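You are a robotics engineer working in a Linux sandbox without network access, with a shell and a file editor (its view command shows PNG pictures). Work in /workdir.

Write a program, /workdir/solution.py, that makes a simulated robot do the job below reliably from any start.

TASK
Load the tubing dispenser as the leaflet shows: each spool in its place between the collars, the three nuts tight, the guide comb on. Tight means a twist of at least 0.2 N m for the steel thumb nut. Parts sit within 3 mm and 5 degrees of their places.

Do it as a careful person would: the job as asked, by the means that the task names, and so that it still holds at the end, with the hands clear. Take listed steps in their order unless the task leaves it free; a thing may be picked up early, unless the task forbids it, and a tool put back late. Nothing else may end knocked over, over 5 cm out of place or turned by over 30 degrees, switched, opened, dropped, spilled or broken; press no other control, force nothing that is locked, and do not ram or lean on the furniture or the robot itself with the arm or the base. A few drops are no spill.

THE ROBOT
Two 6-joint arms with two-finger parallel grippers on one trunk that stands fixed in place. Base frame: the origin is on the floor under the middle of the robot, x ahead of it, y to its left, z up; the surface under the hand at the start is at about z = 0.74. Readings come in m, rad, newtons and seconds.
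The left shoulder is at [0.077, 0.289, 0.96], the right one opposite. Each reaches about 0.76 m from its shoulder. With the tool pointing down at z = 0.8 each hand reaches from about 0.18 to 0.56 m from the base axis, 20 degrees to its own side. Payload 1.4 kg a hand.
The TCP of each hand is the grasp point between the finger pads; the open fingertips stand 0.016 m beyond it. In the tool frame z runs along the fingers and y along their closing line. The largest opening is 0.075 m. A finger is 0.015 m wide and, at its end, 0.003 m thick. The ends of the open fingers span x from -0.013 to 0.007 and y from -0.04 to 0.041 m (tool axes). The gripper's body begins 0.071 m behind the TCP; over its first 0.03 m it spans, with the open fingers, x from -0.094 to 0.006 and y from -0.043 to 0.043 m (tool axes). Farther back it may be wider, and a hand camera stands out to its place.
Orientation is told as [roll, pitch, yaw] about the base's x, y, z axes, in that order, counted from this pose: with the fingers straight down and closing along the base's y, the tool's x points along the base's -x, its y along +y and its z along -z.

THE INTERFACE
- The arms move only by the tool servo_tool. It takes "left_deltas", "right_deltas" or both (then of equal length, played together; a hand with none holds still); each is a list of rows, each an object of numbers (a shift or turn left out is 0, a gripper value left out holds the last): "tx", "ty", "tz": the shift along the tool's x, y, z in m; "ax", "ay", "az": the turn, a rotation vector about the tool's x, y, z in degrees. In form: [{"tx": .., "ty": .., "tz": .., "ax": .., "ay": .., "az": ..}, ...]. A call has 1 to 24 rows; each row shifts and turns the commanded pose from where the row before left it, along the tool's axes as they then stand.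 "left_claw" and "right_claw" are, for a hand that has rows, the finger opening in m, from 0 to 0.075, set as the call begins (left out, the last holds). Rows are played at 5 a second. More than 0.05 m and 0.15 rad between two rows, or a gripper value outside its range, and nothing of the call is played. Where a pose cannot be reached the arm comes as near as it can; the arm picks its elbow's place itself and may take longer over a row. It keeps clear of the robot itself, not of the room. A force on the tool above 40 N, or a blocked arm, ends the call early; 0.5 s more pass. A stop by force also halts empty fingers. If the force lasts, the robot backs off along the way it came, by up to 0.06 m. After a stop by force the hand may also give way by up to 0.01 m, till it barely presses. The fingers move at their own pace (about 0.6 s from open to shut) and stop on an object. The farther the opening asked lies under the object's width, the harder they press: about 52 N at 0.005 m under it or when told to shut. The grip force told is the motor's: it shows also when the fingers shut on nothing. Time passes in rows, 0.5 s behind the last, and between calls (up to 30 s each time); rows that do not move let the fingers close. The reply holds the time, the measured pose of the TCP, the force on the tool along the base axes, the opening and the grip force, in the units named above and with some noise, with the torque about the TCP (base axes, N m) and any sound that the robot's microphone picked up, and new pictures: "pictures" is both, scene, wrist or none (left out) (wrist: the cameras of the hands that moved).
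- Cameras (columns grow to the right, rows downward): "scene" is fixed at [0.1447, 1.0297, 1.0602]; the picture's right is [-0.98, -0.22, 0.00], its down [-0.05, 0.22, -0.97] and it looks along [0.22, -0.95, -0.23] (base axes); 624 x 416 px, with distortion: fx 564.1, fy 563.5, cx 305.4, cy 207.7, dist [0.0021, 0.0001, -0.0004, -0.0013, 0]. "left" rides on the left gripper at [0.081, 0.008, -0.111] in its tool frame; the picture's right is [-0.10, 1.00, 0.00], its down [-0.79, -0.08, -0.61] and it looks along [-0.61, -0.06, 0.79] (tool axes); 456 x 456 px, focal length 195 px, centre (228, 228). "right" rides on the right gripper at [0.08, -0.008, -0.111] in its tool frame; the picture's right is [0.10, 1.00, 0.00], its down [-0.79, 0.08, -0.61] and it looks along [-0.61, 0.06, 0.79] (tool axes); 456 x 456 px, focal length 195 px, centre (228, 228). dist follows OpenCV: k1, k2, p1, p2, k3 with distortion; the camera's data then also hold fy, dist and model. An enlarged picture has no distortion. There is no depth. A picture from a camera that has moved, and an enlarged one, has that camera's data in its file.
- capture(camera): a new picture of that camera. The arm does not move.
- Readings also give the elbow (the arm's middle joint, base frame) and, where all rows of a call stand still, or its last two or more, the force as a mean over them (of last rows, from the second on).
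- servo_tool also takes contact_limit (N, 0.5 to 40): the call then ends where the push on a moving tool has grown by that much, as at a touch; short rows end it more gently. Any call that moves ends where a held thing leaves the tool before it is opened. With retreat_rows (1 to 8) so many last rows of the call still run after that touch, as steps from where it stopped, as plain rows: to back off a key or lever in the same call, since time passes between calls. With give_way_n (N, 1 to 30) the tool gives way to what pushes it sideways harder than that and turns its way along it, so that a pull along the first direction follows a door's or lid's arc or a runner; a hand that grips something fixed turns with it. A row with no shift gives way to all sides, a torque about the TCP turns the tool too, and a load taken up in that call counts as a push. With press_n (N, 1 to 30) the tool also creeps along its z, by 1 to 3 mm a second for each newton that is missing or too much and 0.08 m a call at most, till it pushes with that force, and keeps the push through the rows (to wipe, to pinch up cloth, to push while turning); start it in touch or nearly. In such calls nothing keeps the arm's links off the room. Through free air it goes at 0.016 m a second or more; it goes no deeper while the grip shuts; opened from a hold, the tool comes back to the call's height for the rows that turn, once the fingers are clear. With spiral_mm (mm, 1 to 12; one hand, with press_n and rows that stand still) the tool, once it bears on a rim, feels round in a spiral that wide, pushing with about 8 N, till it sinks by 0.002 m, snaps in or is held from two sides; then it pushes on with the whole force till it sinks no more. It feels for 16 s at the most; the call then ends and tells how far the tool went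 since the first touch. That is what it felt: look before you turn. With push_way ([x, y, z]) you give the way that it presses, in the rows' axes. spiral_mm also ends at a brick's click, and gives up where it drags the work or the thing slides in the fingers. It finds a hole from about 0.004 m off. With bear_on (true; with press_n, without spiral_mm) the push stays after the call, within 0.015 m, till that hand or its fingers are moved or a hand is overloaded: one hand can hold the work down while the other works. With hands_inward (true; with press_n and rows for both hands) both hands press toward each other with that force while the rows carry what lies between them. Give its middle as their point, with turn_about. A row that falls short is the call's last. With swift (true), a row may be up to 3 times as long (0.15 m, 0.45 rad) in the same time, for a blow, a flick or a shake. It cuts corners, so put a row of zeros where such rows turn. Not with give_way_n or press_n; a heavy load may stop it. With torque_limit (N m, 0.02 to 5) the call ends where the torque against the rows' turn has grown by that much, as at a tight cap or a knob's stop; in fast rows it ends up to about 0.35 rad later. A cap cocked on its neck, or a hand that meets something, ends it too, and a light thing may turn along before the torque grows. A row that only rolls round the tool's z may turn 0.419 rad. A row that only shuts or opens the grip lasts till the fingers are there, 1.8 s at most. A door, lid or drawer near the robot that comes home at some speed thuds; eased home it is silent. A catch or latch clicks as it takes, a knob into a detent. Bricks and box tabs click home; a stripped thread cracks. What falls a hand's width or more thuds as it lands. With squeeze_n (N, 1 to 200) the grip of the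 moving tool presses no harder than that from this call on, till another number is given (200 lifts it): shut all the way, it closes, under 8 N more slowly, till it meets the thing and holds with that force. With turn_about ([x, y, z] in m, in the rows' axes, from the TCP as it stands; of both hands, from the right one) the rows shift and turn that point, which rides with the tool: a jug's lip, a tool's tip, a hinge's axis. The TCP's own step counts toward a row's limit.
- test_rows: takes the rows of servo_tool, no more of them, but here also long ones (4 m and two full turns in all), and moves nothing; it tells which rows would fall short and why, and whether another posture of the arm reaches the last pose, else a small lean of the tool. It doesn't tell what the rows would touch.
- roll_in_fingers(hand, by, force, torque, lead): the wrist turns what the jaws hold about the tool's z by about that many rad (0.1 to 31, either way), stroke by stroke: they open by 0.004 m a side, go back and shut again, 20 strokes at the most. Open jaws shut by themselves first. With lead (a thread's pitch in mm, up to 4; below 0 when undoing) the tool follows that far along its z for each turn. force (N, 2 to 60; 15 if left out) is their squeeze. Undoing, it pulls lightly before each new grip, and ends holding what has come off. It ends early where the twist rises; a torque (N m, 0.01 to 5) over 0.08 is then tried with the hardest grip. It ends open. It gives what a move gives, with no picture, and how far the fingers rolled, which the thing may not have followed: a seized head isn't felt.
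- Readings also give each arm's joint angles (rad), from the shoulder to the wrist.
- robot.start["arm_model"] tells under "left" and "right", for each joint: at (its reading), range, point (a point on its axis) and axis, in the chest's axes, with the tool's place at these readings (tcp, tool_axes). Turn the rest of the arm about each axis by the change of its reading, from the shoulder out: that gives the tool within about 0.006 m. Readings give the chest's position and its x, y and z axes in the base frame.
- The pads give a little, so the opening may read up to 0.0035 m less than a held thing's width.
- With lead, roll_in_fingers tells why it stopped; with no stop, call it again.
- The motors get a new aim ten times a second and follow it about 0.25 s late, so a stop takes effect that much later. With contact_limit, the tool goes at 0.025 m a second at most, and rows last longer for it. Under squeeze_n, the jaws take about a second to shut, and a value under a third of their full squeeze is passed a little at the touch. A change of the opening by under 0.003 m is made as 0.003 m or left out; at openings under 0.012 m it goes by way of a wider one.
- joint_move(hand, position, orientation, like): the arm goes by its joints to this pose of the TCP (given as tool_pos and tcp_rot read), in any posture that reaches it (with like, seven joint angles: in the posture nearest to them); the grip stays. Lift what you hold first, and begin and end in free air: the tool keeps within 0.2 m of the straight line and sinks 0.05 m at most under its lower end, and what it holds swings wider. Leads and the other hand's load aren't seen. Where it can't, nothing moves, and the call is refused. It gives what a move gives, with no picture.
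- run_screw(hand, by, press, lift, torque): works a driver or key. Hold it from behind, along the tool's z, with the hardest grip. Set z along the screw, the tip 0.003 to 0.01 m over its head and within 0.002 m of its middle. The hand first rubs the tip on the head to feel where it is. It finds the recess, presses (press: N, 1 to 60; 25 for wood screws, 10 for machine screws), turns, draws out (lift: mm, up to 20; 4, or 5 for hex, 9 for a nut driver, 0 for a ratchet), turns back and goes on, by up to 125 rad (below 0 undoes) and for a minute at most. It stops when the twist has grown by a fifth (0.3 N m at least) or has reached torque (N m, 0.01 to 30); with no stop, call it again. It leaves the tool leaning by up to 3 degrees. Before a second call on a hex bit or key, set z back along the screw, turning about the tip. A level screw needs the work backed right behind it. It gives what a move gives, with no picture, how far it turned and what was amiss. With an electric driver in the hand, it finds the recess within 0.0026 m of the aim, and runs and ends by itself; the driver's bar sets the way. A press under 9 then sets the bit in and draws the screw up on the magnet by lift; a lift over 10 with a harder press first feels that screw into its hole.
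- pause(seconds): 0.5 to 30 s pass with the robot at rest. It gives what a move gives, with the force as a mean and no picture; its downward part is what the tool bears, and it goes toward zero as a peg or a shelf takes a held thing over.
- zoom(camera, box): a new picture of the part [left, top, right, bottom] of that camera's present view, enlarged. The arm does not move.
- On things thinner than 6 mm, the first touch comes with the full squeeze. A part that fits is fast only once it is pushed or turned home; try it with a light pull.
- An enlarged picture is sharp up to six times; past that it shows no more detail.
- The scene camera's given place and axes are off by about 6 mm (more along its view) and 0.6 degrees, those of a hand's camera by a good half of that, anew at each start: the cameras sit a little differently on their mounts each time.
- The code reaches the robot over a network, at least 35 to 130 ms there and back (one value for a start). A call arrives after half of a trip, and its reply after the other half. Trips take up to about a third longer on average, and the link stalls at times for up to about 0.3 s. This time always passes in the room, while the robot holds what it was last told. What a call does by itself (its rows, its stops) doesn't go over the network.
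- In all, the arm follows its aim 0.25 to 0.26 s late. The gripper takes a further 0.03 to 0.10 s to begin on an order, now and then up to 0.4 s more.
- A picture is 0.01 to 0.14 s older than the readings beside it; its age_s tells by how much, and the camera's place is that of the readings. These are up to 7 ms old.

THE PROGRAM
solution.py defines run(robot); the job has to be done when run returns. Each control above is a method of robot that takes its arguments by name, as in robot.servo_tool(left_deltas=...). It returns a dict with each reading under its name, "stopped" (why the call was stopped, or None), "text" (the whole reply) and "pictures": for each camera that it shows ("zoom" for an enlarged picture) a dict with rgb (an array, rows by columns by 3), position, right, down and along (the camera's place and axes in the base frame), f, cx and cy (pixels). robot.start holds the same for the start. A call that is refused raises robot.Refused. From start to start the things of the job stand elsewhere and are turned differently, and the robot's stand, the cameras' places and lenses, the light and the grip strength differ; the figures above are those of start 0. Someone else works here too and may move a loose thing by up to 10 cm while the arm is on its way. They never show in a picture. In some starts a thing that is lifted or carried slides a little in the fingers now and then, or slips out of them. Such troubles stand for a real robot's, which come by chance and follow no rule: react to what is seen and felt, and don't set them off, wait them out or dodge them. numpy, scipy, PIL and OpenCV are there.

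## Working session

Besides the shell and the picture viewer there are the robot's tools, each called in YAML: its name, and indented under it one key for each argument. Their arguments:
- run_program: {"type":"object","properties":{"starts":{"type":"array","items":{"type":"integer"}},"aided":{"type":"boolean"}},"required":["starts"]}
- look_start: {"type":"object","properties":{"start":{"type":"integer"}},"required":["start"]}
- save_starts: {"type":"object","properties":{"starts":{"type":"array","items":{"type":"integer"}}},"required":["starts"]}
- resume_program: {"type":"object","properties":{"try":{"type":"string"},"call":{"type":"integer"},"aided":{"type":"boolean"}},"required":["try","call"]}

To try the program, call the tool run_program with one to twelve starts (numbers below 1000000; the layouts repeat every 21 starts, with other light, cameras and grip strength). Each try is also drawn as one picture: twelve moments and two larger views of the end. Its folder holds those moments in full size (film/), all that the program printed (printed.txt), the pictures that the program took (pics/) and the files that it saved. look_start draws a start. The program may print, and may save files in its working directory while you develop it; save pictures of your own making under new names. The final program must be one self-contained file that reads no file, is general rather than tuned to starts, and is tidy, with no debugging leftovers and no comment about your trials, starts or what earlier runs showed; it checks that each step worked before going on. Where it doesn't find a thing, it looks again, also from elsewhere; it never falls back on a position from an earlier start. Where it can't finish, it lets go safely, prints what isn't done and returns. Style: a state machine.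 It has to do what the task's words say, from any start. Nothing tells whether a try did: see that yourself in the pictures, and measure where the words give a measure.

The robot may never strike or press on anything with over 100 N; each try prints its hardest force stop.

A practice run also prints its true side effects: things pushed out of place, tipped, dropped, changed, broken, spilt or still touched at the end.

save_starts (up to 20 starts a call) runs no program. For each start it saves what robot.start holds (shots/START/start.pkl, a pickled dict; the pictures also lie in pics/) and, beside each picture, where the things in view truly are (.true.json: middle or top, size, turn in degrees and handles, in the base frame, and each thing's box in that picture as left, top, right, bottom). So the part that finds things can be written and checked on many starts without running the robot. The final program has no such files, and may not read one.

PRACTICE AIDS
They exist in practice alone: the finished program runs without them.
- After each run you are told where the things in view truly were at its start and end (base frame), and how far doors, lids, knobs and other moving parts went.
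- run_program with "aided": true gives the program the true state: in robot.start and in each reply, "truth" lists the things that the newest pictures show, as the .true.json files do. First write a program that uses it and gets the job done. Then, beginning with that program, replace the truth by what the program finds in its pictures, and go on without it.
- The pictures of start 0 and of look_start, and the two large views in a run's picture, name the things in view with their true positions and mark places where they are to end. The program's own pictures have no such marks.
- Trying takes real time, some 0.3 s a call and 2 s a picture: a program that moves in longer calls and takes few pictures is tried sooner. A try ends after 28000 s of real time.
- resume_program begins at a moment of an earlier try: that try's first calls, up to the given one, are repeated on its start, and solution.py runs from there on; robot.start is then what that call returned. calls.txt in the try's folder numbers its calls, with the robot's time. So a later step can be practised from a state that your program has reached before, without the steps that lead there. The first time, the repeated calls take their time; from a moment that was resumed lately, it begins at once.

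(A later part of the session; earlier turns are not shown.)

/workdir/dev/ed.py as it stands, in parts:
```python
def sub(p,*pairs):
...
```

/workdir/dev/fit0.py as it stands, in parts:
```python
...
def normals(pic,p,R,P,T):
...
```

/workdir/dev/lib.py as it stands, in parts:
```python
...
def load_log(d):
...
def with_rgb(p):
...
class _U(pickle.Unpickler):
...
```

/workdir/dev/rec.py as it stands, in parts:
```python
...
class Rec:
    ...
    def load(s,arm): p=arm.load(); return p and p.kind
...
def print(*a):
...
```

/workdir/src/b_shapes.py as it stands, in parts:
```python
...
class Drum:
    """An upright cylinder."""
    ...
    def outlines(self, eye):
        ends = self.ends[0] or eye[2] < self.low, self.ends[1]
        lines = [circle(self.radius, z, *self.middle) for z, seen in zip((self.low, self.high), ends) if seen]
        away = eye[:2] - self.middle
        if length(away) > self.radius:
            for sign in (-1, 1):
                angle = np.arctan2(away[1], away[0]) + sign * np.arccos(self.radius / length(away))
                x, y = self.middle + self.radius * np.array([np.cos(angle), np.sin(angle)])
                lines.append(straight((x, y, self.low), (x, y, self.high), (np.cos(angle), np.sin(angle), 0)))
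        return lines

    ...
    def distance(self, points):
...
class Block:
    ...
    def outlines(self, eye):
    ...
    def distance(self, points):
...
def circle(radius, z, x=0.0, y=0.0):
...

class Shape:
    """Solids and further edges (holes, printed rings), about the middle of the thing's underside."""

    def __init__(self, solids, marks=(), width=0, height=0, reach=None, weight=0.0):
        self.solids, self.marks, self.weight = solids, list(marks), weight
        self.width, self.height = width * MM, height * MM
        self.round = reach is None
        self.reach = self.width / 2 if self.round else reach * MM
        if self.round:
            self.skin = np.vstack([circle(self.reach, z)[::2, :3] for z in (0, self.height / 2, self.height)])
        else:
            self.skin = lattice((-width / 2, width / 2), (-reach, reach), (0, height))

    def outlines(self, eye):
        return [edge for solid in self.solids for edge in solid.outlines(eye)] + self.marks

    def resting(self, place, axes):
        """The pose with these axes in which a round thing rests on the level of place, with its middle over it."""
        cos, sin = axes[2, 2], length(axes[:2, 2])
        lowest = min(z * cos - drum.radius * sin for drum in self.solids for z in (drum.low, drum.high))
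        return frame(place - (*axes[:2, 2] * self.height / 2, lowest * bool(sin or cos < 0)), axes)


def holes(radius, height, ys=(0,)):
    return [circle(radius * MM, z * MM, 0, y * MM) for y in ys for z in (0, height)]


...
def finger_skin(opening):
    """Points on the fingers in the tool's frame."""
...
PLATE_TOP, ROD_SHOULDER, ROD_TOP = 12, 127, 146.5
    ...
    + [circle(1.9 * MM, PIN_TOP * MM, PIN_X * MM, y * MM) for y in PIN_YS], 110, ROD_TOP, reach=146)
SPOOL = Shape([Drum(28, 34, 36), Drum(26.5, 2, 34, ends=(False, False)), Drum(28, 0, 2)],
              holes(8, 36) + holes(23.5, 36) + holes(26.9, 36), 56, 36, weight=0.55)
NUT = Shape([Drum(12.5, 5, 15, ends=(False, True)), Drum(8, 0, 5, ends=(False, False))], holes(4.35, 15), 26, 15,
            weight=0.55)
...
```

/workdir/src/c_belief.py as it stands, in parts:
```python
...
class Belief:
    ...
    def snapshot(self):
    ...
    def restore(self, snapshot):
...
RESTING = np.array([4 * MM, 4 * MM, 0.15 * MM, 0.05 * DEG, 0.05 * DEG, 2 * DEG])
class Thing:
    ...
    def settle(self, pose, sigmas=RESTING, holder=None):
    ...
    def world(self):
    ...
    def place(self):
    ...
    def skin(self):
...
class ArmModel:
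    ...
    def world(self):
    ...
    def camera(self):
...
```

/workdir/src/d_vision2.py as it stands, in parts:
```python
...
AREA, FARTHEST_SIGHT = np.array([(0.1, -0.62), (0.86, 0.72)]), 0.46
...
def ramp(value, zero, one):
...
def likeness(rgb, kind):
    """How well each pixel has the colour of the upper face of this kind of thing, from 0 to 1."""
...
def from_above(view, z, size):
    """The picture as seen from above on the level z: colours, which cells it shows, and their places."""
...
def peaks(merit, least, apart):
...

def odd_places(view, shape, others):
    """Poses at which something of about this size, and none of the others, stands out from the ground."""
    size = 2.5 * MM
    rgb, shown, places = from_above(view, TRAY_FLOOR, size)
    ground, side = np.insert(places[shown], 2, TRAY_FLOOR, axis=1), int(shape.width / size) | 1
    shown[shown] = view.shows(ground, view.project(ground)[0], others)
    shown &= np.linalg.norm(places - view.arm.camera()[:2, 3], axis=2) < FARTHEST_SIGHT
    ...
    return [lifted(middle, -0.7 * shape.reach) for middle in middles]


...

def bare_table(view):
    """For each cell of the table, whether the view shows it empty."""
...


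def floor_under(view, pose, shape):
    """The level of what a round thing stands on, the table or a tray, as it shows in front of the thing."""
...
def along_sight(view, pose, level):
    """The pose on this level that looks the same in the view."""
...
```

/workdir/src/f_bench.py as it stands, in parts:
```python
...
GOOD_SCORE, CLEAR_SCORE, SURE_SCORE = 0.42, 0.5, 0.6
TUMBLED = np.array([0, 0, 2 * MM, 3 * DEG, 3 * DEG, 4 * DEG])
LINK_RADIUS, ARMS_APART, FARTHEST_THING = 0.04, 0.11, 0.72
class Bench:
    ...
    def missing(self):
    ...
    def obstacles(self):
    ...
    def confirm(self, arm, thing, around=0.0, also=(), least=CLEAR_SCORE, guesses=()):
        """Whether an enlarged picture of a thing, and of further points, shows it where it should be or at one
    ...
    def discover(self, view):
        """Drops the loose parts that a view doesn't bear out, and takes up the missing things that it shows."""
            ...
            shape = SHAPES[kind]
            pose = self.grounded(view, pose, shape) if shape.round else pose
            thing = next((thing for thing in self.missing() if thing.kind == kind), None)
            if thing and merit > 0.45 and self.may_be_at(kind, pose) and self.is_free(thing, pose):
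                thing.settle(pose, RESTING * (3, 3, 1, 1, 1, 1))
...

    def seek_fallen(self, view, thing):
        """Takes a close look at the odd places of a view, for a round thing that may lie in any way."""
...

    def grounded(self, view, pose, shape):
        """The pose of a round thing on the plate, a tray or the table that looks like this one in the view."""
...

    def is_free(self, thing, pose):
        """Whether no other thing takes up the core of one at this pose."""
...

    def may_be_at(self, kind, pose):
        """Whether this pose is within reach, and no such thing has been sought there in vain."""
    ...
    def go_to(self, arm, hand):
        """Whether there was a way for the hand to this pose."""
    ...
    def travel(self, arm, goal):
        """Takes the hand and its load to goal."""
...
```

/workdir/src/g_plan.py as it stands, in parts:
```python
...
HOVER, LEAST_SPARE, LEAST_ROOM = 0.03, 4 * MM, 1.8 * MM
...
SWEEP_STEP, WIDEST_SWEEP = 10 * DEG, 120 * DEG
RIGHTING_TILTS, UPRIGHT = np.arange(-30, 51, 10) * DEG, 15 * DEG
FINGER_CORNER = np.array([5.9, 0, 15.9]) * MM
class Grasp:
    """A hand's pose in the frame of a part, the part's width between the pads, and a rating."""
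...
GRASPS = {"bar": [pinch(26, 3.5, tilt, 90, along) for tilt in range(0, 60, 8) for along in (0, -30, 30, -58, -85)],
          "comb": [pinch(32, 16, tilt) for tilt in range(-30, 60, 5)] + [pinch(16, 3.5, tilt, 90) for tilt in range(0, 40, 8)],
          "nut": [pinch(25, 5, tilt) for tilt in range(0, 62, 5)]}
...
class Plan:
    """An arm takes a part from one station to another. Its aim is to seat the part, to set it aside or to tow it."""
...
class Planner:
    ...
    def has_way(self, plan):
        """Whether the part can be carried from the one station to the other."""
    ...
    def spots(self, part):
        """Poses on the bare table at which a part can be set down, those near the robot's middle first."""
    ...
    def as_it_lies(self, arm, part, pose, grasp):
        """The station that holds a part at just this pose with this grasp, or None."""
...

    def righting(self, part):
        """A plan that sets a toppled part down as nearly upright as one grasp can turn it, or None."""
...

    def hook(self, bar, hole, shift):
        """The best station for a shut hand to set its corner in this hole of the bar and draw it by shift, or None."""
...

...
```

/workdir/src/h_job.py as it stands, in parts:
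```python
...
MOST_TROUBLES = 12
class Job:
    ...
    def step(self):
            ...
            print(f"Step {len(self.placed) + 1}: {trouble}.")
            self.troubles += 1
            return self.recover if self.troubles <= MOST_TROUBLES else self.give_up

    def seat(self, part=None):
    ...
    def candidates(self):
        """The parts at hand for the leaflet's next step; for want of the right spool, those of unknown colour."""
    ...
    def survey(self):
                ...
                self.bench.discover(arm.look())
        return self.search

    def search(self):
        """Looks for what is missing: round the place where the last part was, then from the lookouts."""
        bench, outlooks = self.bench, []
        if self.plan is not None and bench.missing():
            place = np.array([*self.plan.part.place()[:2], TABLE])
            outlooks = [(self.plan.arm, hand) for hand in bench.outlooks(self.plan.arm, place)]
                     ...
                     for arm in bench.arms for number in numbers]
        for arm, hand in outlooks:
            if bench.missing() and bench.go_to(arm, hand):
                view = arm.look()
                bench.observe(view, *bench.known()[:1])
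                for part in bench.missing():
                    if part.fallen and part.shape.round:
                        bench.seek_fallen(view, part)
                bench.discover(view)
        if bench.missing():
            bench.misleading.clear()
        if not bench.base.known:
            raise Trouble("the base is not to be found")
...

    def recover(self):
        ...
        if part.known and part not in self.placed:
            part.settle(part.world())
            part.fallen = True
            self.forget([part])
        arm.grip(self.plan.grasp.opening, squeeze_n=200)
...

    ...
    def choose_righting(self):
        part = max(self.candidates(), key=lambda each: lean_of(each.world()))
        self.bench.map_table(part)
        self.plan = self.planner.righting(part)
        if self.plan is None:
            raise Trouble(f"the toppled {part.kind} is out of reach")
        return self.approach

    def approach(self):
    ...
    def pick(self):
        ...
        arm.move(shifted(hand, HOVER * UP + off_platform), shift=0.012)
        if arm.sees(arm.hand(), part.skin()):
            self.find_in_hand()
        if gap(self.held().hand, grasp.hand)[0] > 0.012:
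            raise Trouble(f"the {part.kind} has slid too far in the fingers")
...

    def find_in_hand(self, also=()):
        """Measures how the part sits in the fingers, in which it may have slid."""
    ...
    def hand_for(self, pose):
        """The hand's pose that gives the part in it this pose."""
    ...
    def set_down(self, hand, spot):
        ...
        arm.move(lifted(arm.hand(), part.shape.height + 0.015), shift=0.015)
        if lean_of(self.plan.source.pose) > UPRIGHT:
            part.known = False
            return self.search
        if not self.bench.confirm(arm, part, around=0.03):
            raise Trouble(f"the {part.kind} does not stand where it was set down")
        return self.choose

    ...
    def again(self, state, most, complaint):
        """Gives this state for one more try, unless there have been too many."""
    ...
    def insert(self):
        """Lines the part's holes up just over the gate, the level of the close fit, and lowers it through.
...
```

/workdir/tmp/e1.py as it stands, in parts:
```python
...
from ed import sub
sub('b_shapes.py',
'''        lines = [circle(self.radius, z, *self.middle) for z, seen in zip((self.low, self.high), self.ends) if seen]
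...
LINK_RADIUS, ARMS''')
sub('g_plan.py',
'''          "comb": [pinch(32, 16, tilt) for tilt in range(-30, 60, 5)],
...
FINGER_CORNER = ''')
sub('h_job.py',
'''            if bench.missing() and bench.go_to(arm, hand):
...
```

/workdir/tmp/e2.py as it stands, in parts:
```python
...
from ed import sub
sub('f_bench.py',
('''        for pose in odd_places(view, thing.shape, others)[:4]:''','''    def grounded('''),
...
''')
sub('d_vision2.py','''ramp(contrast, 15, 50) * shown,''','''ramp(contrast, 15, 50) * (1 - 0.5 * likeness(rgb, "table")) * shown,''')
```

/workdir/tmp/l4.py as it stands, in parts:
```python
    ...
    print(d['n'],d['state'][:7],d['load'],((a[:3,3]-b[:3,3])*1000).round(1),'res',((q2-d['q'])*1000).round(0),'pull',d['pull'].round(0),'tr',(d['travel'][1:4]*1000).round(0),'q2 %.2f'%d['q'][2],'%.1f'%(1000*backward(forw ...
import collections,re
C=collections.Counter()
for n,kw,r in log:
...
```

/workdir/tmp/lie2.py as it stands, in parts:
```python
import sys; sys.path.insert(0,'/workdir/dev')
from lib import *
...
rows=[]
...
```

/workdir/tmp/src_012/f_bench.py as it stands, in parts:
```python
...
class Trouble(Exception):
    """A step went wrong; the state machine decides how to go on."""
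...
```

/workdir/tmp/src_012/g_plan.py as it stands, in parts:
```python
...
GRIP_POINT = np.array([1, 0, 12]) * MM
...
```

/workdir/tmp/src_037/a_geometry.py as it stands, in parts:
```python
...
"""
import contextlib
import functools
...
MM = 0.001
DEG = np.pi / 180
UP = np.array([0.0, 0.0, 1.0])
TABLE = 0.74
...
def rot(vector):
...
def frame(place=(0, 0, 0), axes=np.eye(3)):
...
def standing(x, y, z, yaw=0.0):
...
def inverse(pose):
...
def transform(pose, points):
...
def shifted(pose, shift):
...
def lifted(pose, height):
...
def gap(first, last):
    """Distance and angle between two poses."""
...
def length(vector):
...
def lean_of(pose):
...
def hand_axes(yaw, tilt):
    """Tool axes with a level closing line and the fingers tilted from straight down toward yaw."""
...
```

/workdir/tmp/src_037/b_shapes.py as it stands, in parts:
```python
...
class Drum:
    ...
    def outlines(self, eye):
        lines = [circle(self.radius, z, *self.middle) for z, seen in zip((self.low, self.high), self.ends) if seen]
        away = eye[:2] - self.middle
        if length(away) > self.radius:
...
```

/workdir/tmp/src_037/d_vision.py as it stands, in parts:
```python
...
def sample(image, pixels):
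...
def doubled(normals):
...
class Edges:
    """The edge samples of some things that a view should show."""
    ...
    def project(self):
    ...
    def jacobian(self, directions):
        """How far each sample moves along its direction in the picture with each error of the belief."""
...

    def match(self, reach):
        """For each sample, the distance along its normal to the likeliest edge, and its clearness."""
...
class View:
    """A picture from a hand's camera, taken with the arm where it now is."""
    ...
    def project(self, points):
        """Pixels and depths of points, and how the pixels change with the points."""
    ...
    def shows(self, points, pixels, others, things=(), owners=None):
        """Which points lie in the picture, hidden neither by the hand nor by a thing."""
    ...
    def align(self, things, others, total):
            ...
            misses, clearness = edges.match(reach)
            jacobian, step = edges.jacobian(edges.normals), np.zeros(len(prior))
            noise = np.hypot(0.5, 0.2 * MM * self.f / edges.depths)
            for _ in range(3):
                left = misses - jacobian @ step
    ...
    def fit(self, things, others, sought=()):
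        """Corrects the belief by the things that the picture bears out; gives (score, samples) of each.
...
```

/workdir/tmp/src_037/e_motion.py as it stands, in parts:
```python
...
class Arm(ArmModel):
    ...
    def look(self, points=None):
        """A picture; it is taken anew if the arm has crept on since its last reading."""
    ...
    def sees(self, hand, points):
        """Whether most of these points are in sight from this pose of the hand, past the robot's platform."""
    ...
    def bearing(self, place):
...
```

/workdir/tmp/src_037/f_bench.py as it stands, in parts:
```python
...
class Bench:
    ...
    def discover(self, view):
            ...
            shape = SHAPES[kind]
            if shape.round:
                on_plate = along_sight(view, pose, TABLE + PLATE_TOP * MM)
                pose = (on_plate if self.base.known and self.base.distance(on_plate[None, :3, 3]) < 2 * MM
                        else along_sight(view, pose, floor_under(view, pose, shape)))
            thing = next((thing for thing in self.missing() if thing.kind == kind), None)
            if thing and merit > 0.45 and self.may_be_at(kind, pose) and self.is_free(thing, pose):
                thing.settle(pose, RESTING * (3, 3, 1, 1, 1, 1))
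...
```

View /workdir/tmp/a.png

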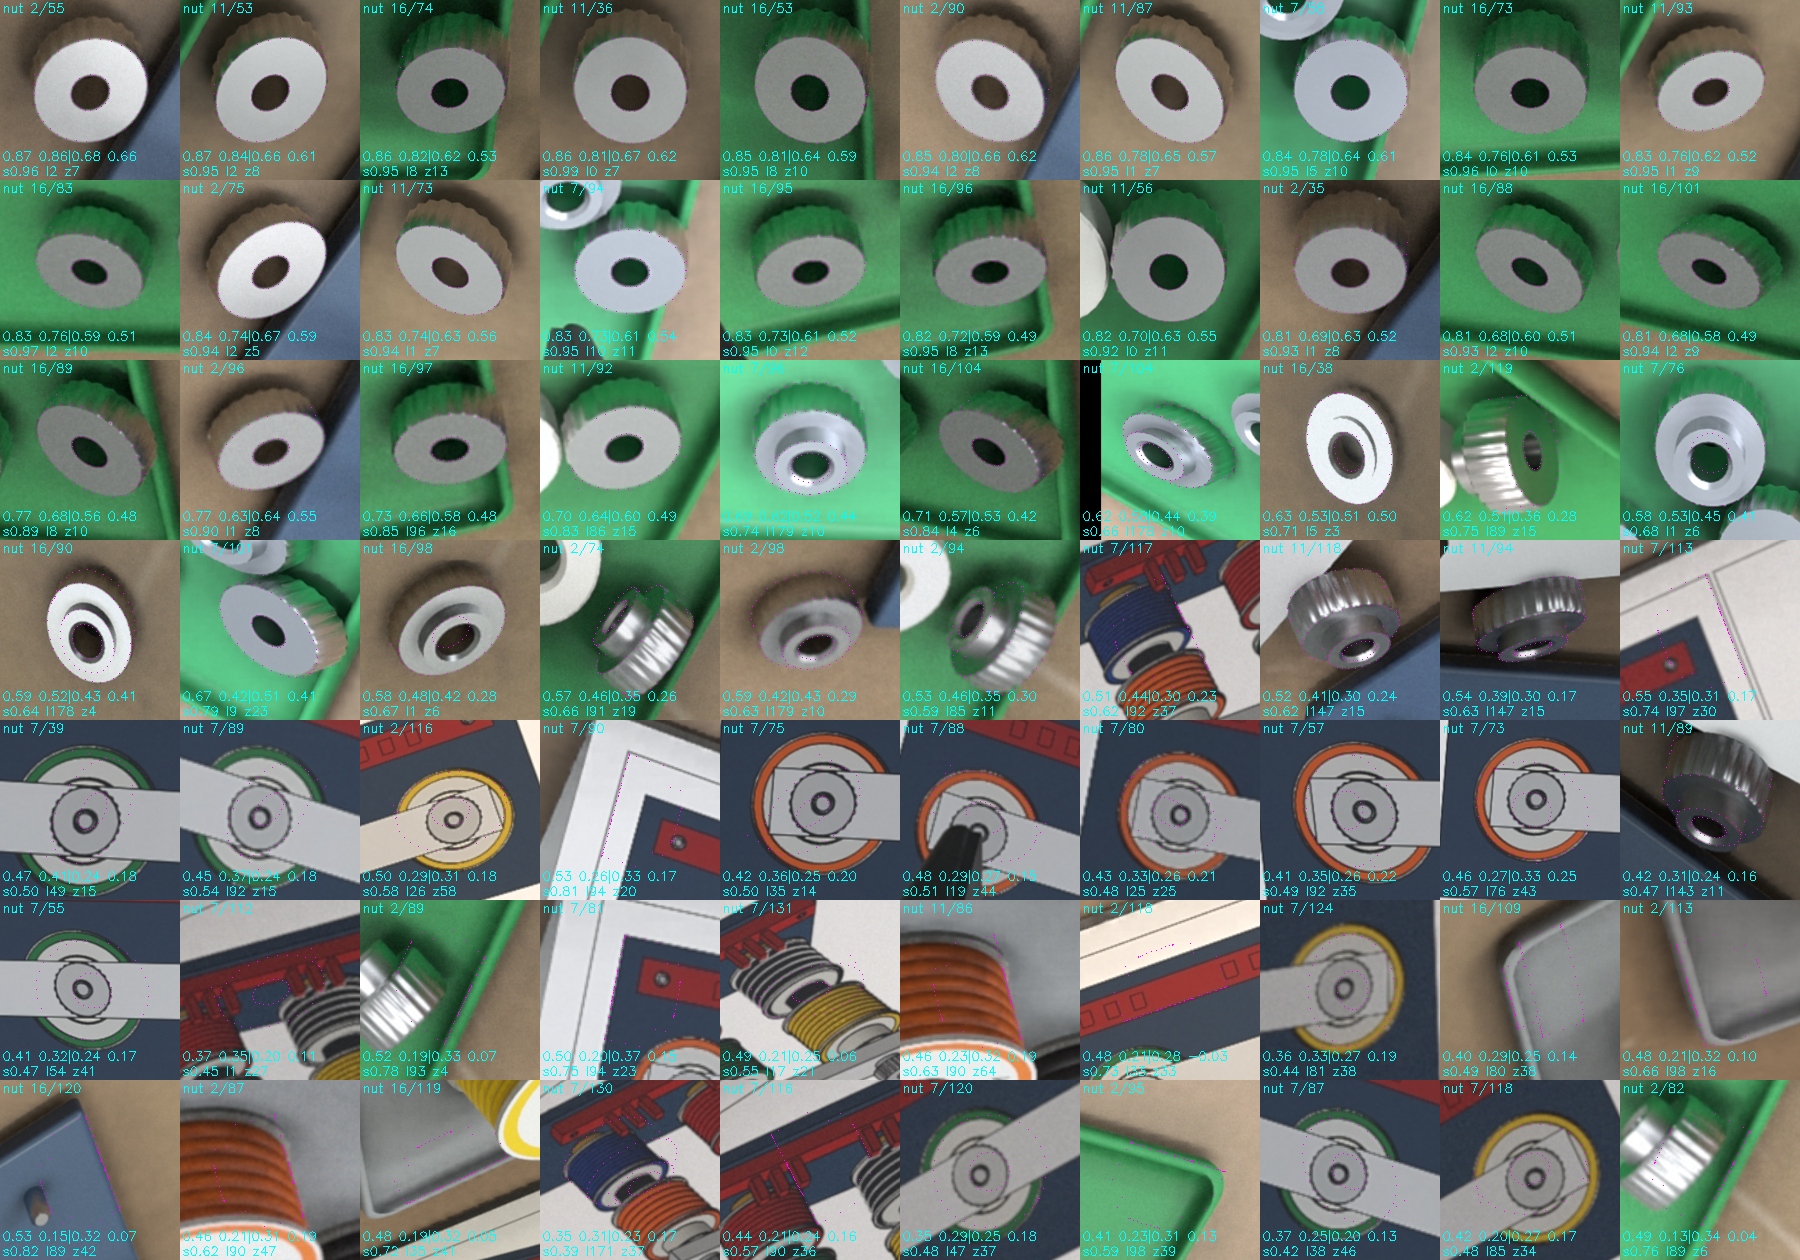

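```bash
cd /workdir && python3 tmp/lie2.py brass,spacer,white,spool 0 400 >/dev/null; python3 - <<'E'
import cv2,numpy as np
im=cv2.imread('/workdir/tmp/a.png'); print(im.shape)
cv2.imwrite('/workdir/tmp/a.png',np.vstack([im[:180*2],im[180*4:180*6],im[180*7:180*9],im[180*10:180*11]]))
E
```

```text
(7200, 1800, 3)
```

View /workdir/tmp/a.png

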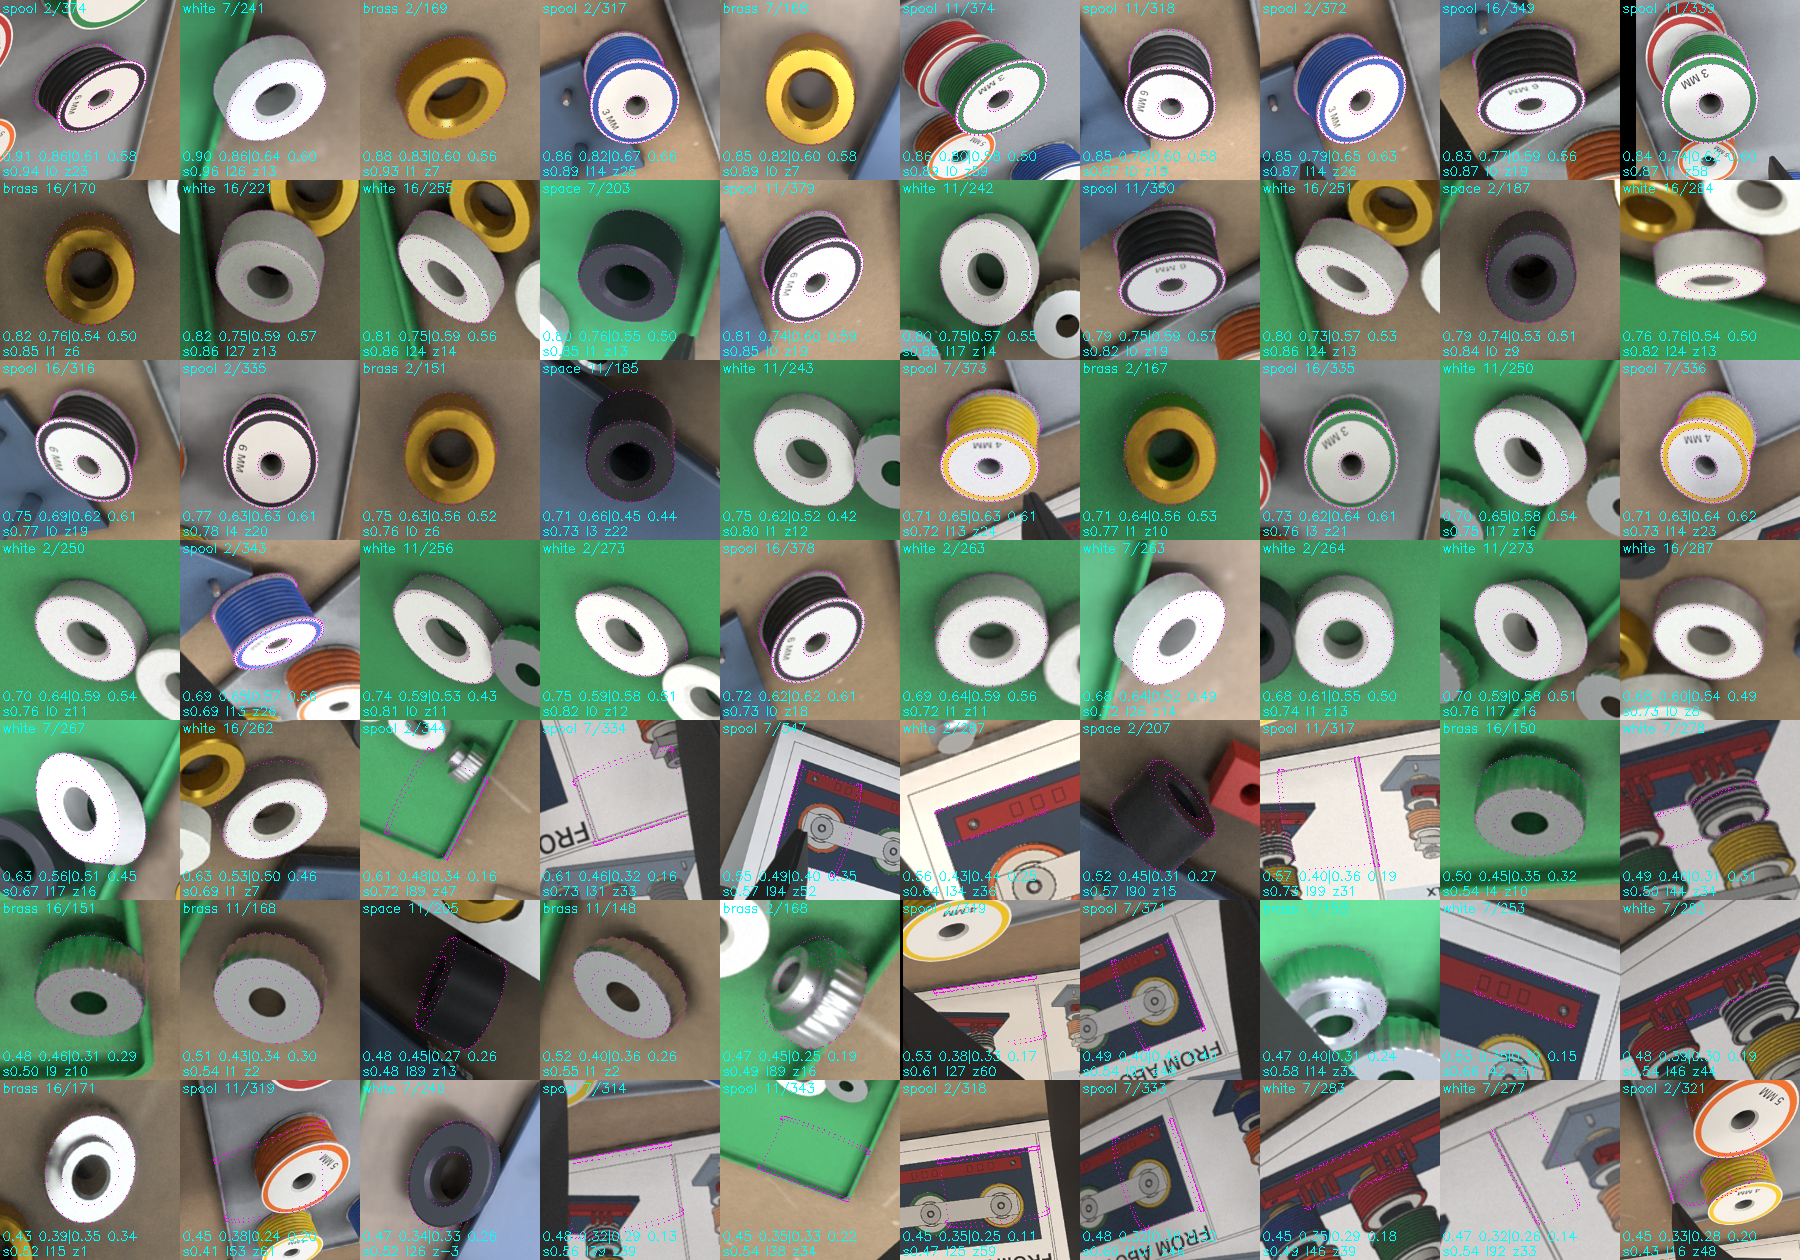

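```bash
cd /workdir && cat > tmp/e3.py <<'E'
import sys; sys.path.insert(0,'/workdir/dev')
from ed import sub
sub('b_shapes.py',
'''        ends = self.ends[0] or eye[2] < self.low, self.ends[1]
        lines = [circle(self.radius, z, *self.middle) for z, seen in zip((self.low, self.high), ends) if seen]
''','''        lines = [circle(self.radius, z, *self.middle) for z, seen in zip((self.low, self.high), self.ends) if seen]
''',
('''class Shape:''','''        self.width, self.height = width'''),
'''class Shape:
    """Solids and further edges (holes, printed rings), about the middle of the thing's underside.
    The first solid is the body; the edges of the underside are sought only from below."""

    def __init__(self, solids, marks=(), width=0, height=0, reach=None, weight=0.0, underside=()):
        self.solids, self.marks, self.underside, self.weight = solids, list(marks), list(underside), weight
''',
('''        return [edge for solid in self.solids for edge in solid.outlines(eye)] + self.marks''','''def holes('''),
'''        return [edge for solid in self.solids for edge in solid.outlines(eye)] + self.marks + self.underside * int(eye[2] < 0)

    def resting(self, place, axes):
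        """The pose with these axes in which a round thing rests on the level of place, with its middle over it."""
        middle = axes[:, 2] * self.height / 2
        return frame(place - (*middle[:2], (self.skin @ axes[2]).min()), axes)


''',
'''SPOOL = Shape([Drum(28, 34, 36), Drum(26.5, 2, 34, ends=(False, False)), Drum(28, 0, 2)],''',
'''SPOOL = Shape([Drum(26.5, 2, 34, ends=(False, False)), Drum(28, 34, 36), Drum(28, 0, 2)],''',
('''NUT = Shape(''','''BAR = '''),
'''NUT = Shape([Drum(12.5, 5, 15, ends=(False, True)), Drum(8, 1.5, 5, ends=(False, False))], [circle(4.35 * MM, 15 * MM)], 26, 15,
            weight=0.55, underside=[circle(radius * MM, z * MM) for radius, z in ((12.5, 5), (7.8, 0), (5.9, 0), (4.35, 1.6))])
''')
sub('d_vision.py',
'''    def match(self, reach):''','''    def evenly(self, merits):
        """Rates the merits of the samples of one thing by their mean in each of four directions of the picture,
        so that a straight edge or a corner doesn't pass for the thing."""
        tangents = self.rows[:, 3:6] @ self.things[0].world()[:3, :3].T
        lengths = np.linalg.norm(np.einsum("nij,nj->ni", self.slopes, tangents), axis=1) * self.depths / self.view.f
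        weights = np.cos(2 * np.arctan2(*self.normals.T)[:, None] - np.arange(4) * np.pi / 2).clip(0) ** 2 * lengths[:, None]
        means = merits @ weights / (weights.sum(0) + 2)
        return (means.mean(-1) + means.min(-1)) / 2

    def noise(self):
        return np.hypot(0.5, 0.2 * MM * self.view.f / self.depths)

    def match(self, reach):''',
'''            jacobian, step = edges.jacobian(edges.normals), np.zeros(len(prior))
            noise = np.hypot(0.5, 0.2 * MM * self.f / edges.depths)
''','''            jacobian, step, noise = edges.jacobian(edges.normals), np.zeros(len(prior)), edges.noise()
''')
sub('d_vision2.py',
('''def odd_places(''','''def bare_table('''),
'''def odd_places(view, thing, others):
    """Places where something of a thing's size, and none of the others, stands out from the ground.
    Those that have its colour and are near its last place come first."""
    size, level = 2.5 * MM, TABLE + 0.7 * thing.shape.height
    rgb, shown, places = from_above(view, level, size)
    points, side = np.insert(places[shown], 2, level, axis=1), int(thing.shape.width / size) | 1
    shown[shown] = view.shows(points, view.project(points)[0], others)
    shown &= np.linalg.norm(places - view.arm.camera()[:2, 3], axis=2) < FARTHEST_SIGHT
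    contrast = ramp(np.linalg.norm(rgb.astype(float) - cv2.medianBlur(rgb, 3 * side), axis=2), 15, 50)
    merit = cv2.GaussianBlur(contrast * (0.6 + 0.4 * likeness(rgb, thing.kind)) * shown, (0, 0), side / 3)
    merit *= np.exp(-np.linalg.norm(places - thing.place()[:2], axis=2) / 0.4)
    return [along_sight(view, standing(*places[cell], level), TABLE + 0.7 * thing.shape.height)[:3, 3] * (1, 1, 0) + TABLE * UP for cell in peaks(merit, 0.1, side)]


def likely_lies(view, thing, place, others):
    """The poses of a round thing near this place on the table, or on something there, whose edges lie best on the picture's."""
    shape, sight = thing.shape, view.arm.camera()[:3, 3] - place
    ticks, levels = np.linspace(-1, 1, 25) * shape.reach, np.linspace(0, max(shape.height, 0.024), 3)
    shifts = np.array([(x, y, 0) + sight * level / sight[2] for x, y, level in itertools.product(ticks, ticks, levels)])
    field = cv2.GaussianBlur(view.field, (0, 0), 0.045 * shape.reach * view.f / length(sight))

    def rated(lean, heading):
        thing.pose = shape.resting(place, rot(UP * heading) @ rot((0, lean, 0)))
        edges = Edges(view, [thing], others)
        if len(edges.rows) < 20:
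            return 0.0, thing.pose
        pixels = edges.pixels + (shifts @ edges.slopes.reshape(-1, 3).T).reshape(len(shifts), -1, 2)
        merits = edges.evenly(np.einsum("gni,ni->gn", sample(field, pixels), doubled(edges.normals)))
        return merits.max(), shifted(thing.pose, shifts[merits.argmax()])

    leans = np.array([0, 14, 28, 48, 90] + [152, 166, 180] * bool(shape.underside)) * DEG
    lies = [max((rated(lean, heading) for heading in np.linspace(0, 2 * np.pi, int(26 * np.sin(lean)) + 1, endpoint=False)),
                key=lambda lie: lie[0]) for lean in leans]
    return [pose for _, pose in sorted(lies, key=lambda lie: -lie[0])[:3]]


def all_round_score(view, thing, others):
    edges = Edges(view, [thing], others)
    if len(edges.rows) < 20:
        return 0.0
    misses, clearness = edges.match(1.5)
    return edges.evenly(np.sqrt(clearness) * (np.abs(misses) < 1.3 * edges.noise()))


''')
E
python3 tmp/e3.py; sed -i 's/return \[along_sight(view, standing(\*places\[cell\], level), TABLE + 0.7 \* thing.shape.height)\[:3, 3\] \* (1, 1, 0) + TABLE \* UP for cell in peaks(merit, 0.1, side)\]/return [np.array([*places[cell], TABLE]) for cell in peaks(merit, 0.1, side)]/' src/d_vision2.py
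cat > tmp/lie3.py <<'E'
import sys; sys.path.insert(0,'/workdir/dev')
import lib
from lib import *
class Q:
    def note(s,*a): pass
lib.REC=Q()
SIG=np.array([4*MM,4*MM,6*MM,6*DEG,6*DEG,6*DEG])
old={(r[0],r[1]):r for r in pickle.load(open('tmp/lie_2.pkl','rb'))+pickle.load(open('tmp/lie_11.pkl','rb'))}
R=[]
for s in map(int,sys.argv[1:]):
    d='/workdir/runs/039_start%d'%s; log,_=load_log(d); D=pickle.load(open(d+'/drops.pkl','rb'))
    for k,name,kind,zs,blob in D:
        if kind!='nut': continue
        job=lib._U(io.BytesIO(zlib.decompress(blob))).load(); arm=[a for a in job.bench.arms if a.name==name][0]; B=job.bench
        arm.fingers.shape.underside=[]
        for a in B.arms: a.fingers.shape.underside=[]
        for c,p in zs:
            if (s,c) not in old or not old[s,c][4] or max(o[3]+o[4] for o in old[s,c][4])<0.55: continue
            close=View(arm,with_rgb(log[c][2]['pictures']['zoom'])); t=time.time()
            thing=next(p for p in B.parts if p.kind==kind and not p.known); out=[]; snap=B.belief.snapshot()
            sight=p[:3,3]-arm.camera()[:3,3]; place=p[:3,3]*(1,1,0)+TABLE*UP
            for pose in likely_lies(close,thing,place,B.obstacles()):
                B.belief.restore(snap); thing.settle(pose,SIG); sc,n=close.fit([thing],B.obstacles(),[thing])[thing]
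                a=all_round_score(close,thing,B.obstacles())
                out.append([0,sc,n,a,a,0,0,thing.world().copy(),Edges(close,[thing],B.obstacles()).pixels])
            out.sort(key=lambda o:-o[3]); o2=next((o for o in out if gap(frame(axes=o[7][:3,:3]),o[7])[1]==0 and o[7][:3,2]@out[0][7][:3,2]<0.9),None)
            if o2: out[0][5]=o2[3]; out[0][6]=lean_of(o2[7])/DEG/100
            B.belief.restore(snap)
            R.append((s,c,kind,place,[tuple(o) for o in out],None,log[c][2]['pictures']['zoom']['file'],time.time()-t))
pickle.dump(R,open('/workdir/tmp/lien_%s.pkl'%sys.argv[1],'wb'))
E
export OMP_NUM_THREADS=1 OPENBLAS_NUM_THREADS=1; python3 tmp/lie3.py 2 7 & python3 tmp/lie3.py 11 16; wait; sed 's/lie_/lien_/g' tmp/lie2.py > tmp/lie4.py; python3 tmp/lie4.py nut 20 40
```

```text
90 0.8626736031638251
```

View /workdir/tmp/a.png

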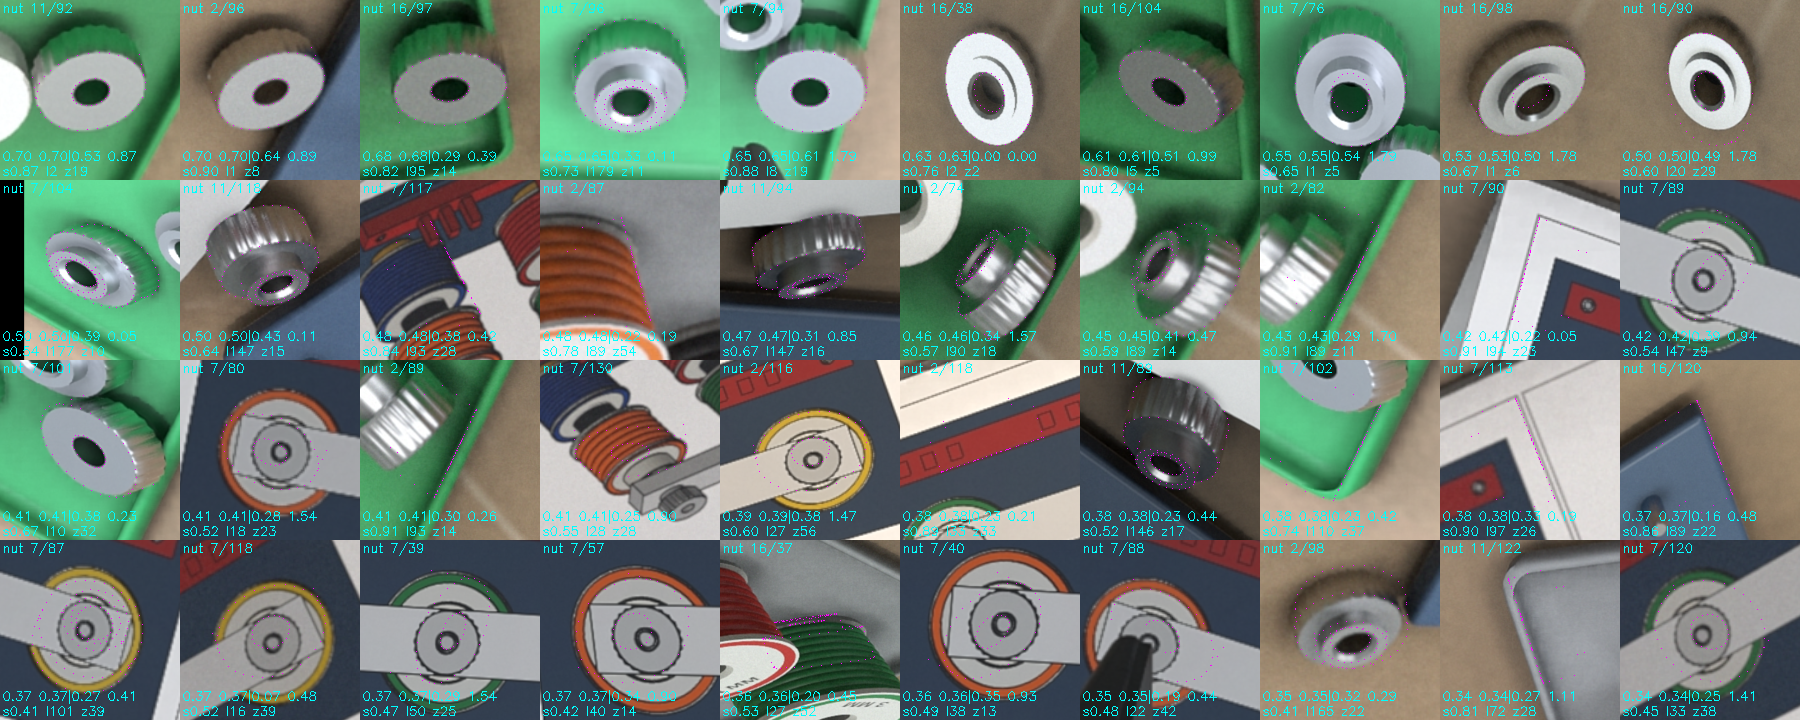

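```bash
cd /workdir && cat > tmp/e4.py <<'E'
import sys; sys.path.insert(0,'/workdir/dev')
from ed import sub
sub('d_vision2.py',
'''sorted(lies, key=lambda lie: -lie[0])[:3]]''','''sorted(lies, key=lambda lie: -lie[0])[:4]]''',
'''def all_round_score(view, thing, others):
    edges = Edges(view, [thing], others)
    if len(edges.rows) < 20:
        return 0.0
''','''def top_is_plain(view, nut, others):
    """Whether what shows of a nut's upper face is of one shade, as its underside is not."""
    points = transform(nut.world(), np.vstack([circle(radius * MM, NUT.height)[:, :3] for radius in range(6, 11)]))
    pixels = view.project(points)[0]
    pixels = pixels[view.shows(points, pixels, others, [nut], np.zeros(len(points), int))]
    return len(pixels) < 20 or np.ptp(np.percentile(sample(view.rgb, pixels).mean(2), (3, 97))) < 30


def all_round_score(view, thing, others):
    edges = Edges(view, [thing], others)
    if len(edges.rows) < 20 or (thing.kind == "nut" and not top_is_plain(view, thing, others)):
        return 0.0
''')
sub('f_bench.py',
('''    def seek_fallen(''','''    def is_free('''),
'''    def sight(self, view, thing, place):
        """How well an enlarged picture shows a round thing near this place, in its likeliest lie."""
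        close = view.arm.look(place + 2.4 * thing.shape.skin)
        before, fits = self.belief.snapshot(), []
        for pose in likely_lies(close, thing, place, self.obstacles()):
            thing.settle(pose, TUMBLED)
            self.fit(close, [thing], [thing])
            fits.append((all_round_score(close, thing, self.obstacles()), self.belief.snapshot()))
            self.belief.restore(before)
        return max(fits, key=lambda fit: fit[0])

    def seek_fallen(self, view, thing, sightings):
        """Looks for a round thing that may lie in any way. It is found when a sighting agrees with an earlier one."""
        others, earlier = [other for other in self.obstacles() if other is not self.base], list(sightings)
        for place in [place for place in odd_places(view, thing, others) if self.may_be_at(thing.kind, frame(place))][:3]:
            before = self.belief.snapshot()
            score, after = self.sight(view, thing, place)
            self.belief.restore(after)
            middle, axis = transform(thing.world(), UP * thing.shape.height / 2), thing.world()[:3, 2]
            REC.note("   lie", score, middle / MM, axis)
            if score > GOOD_SCORE and self.is_free(thing, thing.world()):
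                if any(length(middle - there) < 0.01 and (axis @ way if thing.shape.underside else abs(axis @ way)) > 0.96
                       for there, way in earlier):
                    if lean_of(thing.world()) < UPRIGHT:
                        thing.settle(frame(thing.place()), RESTING + (0, 0, 2 * MM, 0, 0, 0))
                    return
                sightings.append((middle, axis))
            self.belief.restore(before)

''',
'''            pose = self.grounded(view, pose, shape) if shape.round else pose
            thing = next((thing for thing in self.missing() if thing.kind == kind), None)
''','''            if shape.round:
                on_plate = along_sight(view, pose, TABLE + PLATE_TOP * MM)
                pose = (on_plate if self.base.known and self.base.distance(on_plate[None, :3, 3]) < 2 * MM
                        else along_sight(view, pose, floor_under(view, pose, shape)))
            thing = next((thing for thing in self.missing() if thing.kind == kind and not thing.fallen), None)
''',
'''TUMBLED = np.array([0, 0, 2 * MM, 3 * DEG, 3 * DEG, 4 * DEG])''',
'''TUMBLED, UPRIGHT = np.array([4 * MM, 4 * MM, 6 * MM, 6 * DEG, 6 * DEG, 6 * DEG]), 6 * DEG''')
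sub('g_plan.py',
'''RIGHTING_TILTS, UPRIGHT = np.arange(-30, 51, 10) * DEG, 15 * DEG''','''RIGHTING_TILTS = np.arange(-30, 51, 10) * DEG''',
('''    def righting(self, part):''','''    def hook('''),
'''    def holds_on_fallen(self, part):
        """The stations that take a round part by its body, however it lies, with the pads about along its axis."""
        pose, body, width = part.world(), part.shape.solids[0], GRASPS[part.kind][0].width
        middle, axis = transform(pose, UP * (body.low + body.high) / 2), pose[:3, 2]
        lowest = middle[2] - (2 + 4 * length(axis[:2])) * MM
        yaws = np.arctan2(axis[1], axis[0]) + np.arange(0, 360, 15) * DEG
        for arm, yaw, tilt in itertools.product(self.bench.arms, yaws, RIGHTING_TILTS):
            axes = hand_axes(yaw, tilt)
            hand, askew = frame(middle - axes @ GRIP_POINT, axes), abs(axes[:, 1] @ axis)
            hand = lifted(hand, max(lowest - transform(hand, finger_skin(width))[:, 2].min(), 0))
            if askew < 0.3:
                yield self.as_it_lies(arm, part, pose, Grasp(inverse(pose) @ hand, width, -4 * askew))

    def righting(self, part):
        """A plan that sets a fallen part down on the table as nearly upright as one grasp can turn it, or None."""
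        turns = []
        for source, tilt in itertools.product(filter(None, self.holds_on_fallen(part)), RIGHTING_TILTS):
            axes = hand_axes(0, tilt) @ source.grasp.hand[:3, :3].T
            lean = lean_of(axes) if part.shape.underside else np.arccos(min(abs(axes[2, 2]), 1))
            turns.append((source.merit - 3 * lean - 0.3 * abs(tilt - 15 * DEG), source, axes))
        for (_, source, axes), spot in itertools.product(sorted(turns, key=lambda turn: -turn[0])[:20], self.spots(part)[:120:4]):
            arm, place = source.arm, spot[:3, 3] + 4 * MM * UP
            goal = self.as_it_lies(arm, part, part.shape.resting(place, rot(UP * arm.bearing(place)) @ axes), source.grasp)
            if goal and self.has_way(plan := Plan(part, source, goal, "right")):
                return plan
        return None

''')
sub('h_job.py',
('''        for arm, hand in outlooks:
            if bench.missing()''','''        if not bench.base.known:'''),
'''        for arm, hand in outlooks:
            if bench.missing() and bench.go_to(arm, hand):
                view = arm.look()
                bench.discover(view)
                for part in bench.missing():
                    if part.fallen:
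                        bench.seek_fallen(view, part, sightings[part])
        for part in bench.missing():
            part.fallen = part.shape.round and not part.fallen
            bench.misleading.clear()
''',
'''        """Looks for what is missing: round the place where the last part was, then from the lookouts."""
        bench, outlooks = self.bench, []
''','''        """Looks for what is missing: round the place where the last part was, then from the lookouts.
        What is not found as a standing thing is next sought as a fallen one, and the other way round."""
        bench, outlooks, sightings = self.bench, [], collections.defaultdict(list)
''',
'''            part.settle(part.world())
            part.fallen = True
''','''            part.fallen = part.shape.round and (part.holder is not None or lean_of(part.world()) > UPRIGHT)
            part.settle(part.world())
''',
'''        if lean_of(self.plan.source.pose) > UPRIGHT:
            part.known = False
            return self.search
        if not self.bench.confirm(arm, part, around=0.03):
''','''        if self.plan.aim == "right":
            part.known, part.fallen = False, True
            return self.again(self.search, 4, f"the {part.kind} does not come to stand")
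        if not self.bench.confirm(arm, part, around=0.03):
''',
'''        if arm.sees(arm.hand(), part.skin()):
            self.find_in_hand()
''','''        if self.plan.aim == "right":
            self.bench.travel(arm, self.hand_for(lifted(self.plan.goal.pose, HOVER)))
            return self.set_down(self.hand_for(self.plan.goal.pose), self.plan.goal.pose)
        if arm.sees(arm.hand(), part.skin()):
            self.find_in_hand()
''')
sub('h_job.py','''            return self.again(self.search, 4, f"the {part.kind} does not come to stand")
''','''            return self.search
''',
'''        part = max(self.candidates(), key=lambda each: lean_of(each.world()))
''','''        self.troubles += 1
        part = max(self.candidates(), key=lambda each: lean_of(each.world()))
''',
'''            raise Trouble(f"the toppled {part.kind} is out of reach")
        return self.approach
''','''            raise Trouble(f"the fallen {part.kind} is out of reach")
        return self.approach if self.troubles <= MOST_TROUBLES else self.give_up
''')
sub('a_geometry.py','import contextlib','import collections\nimport contextlib')
E
python3 tmp/e4.py; export OMP_NUM_THREADS=1 OPENBLAS_NUM_THREADS=1; python3 tmp/lie3.py 2 7 & python3 tmp/lie3.py 11 16; wait;  python3 tmp/lie4.py nut 20 30
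```

```text
90 0.8778025865554809
```

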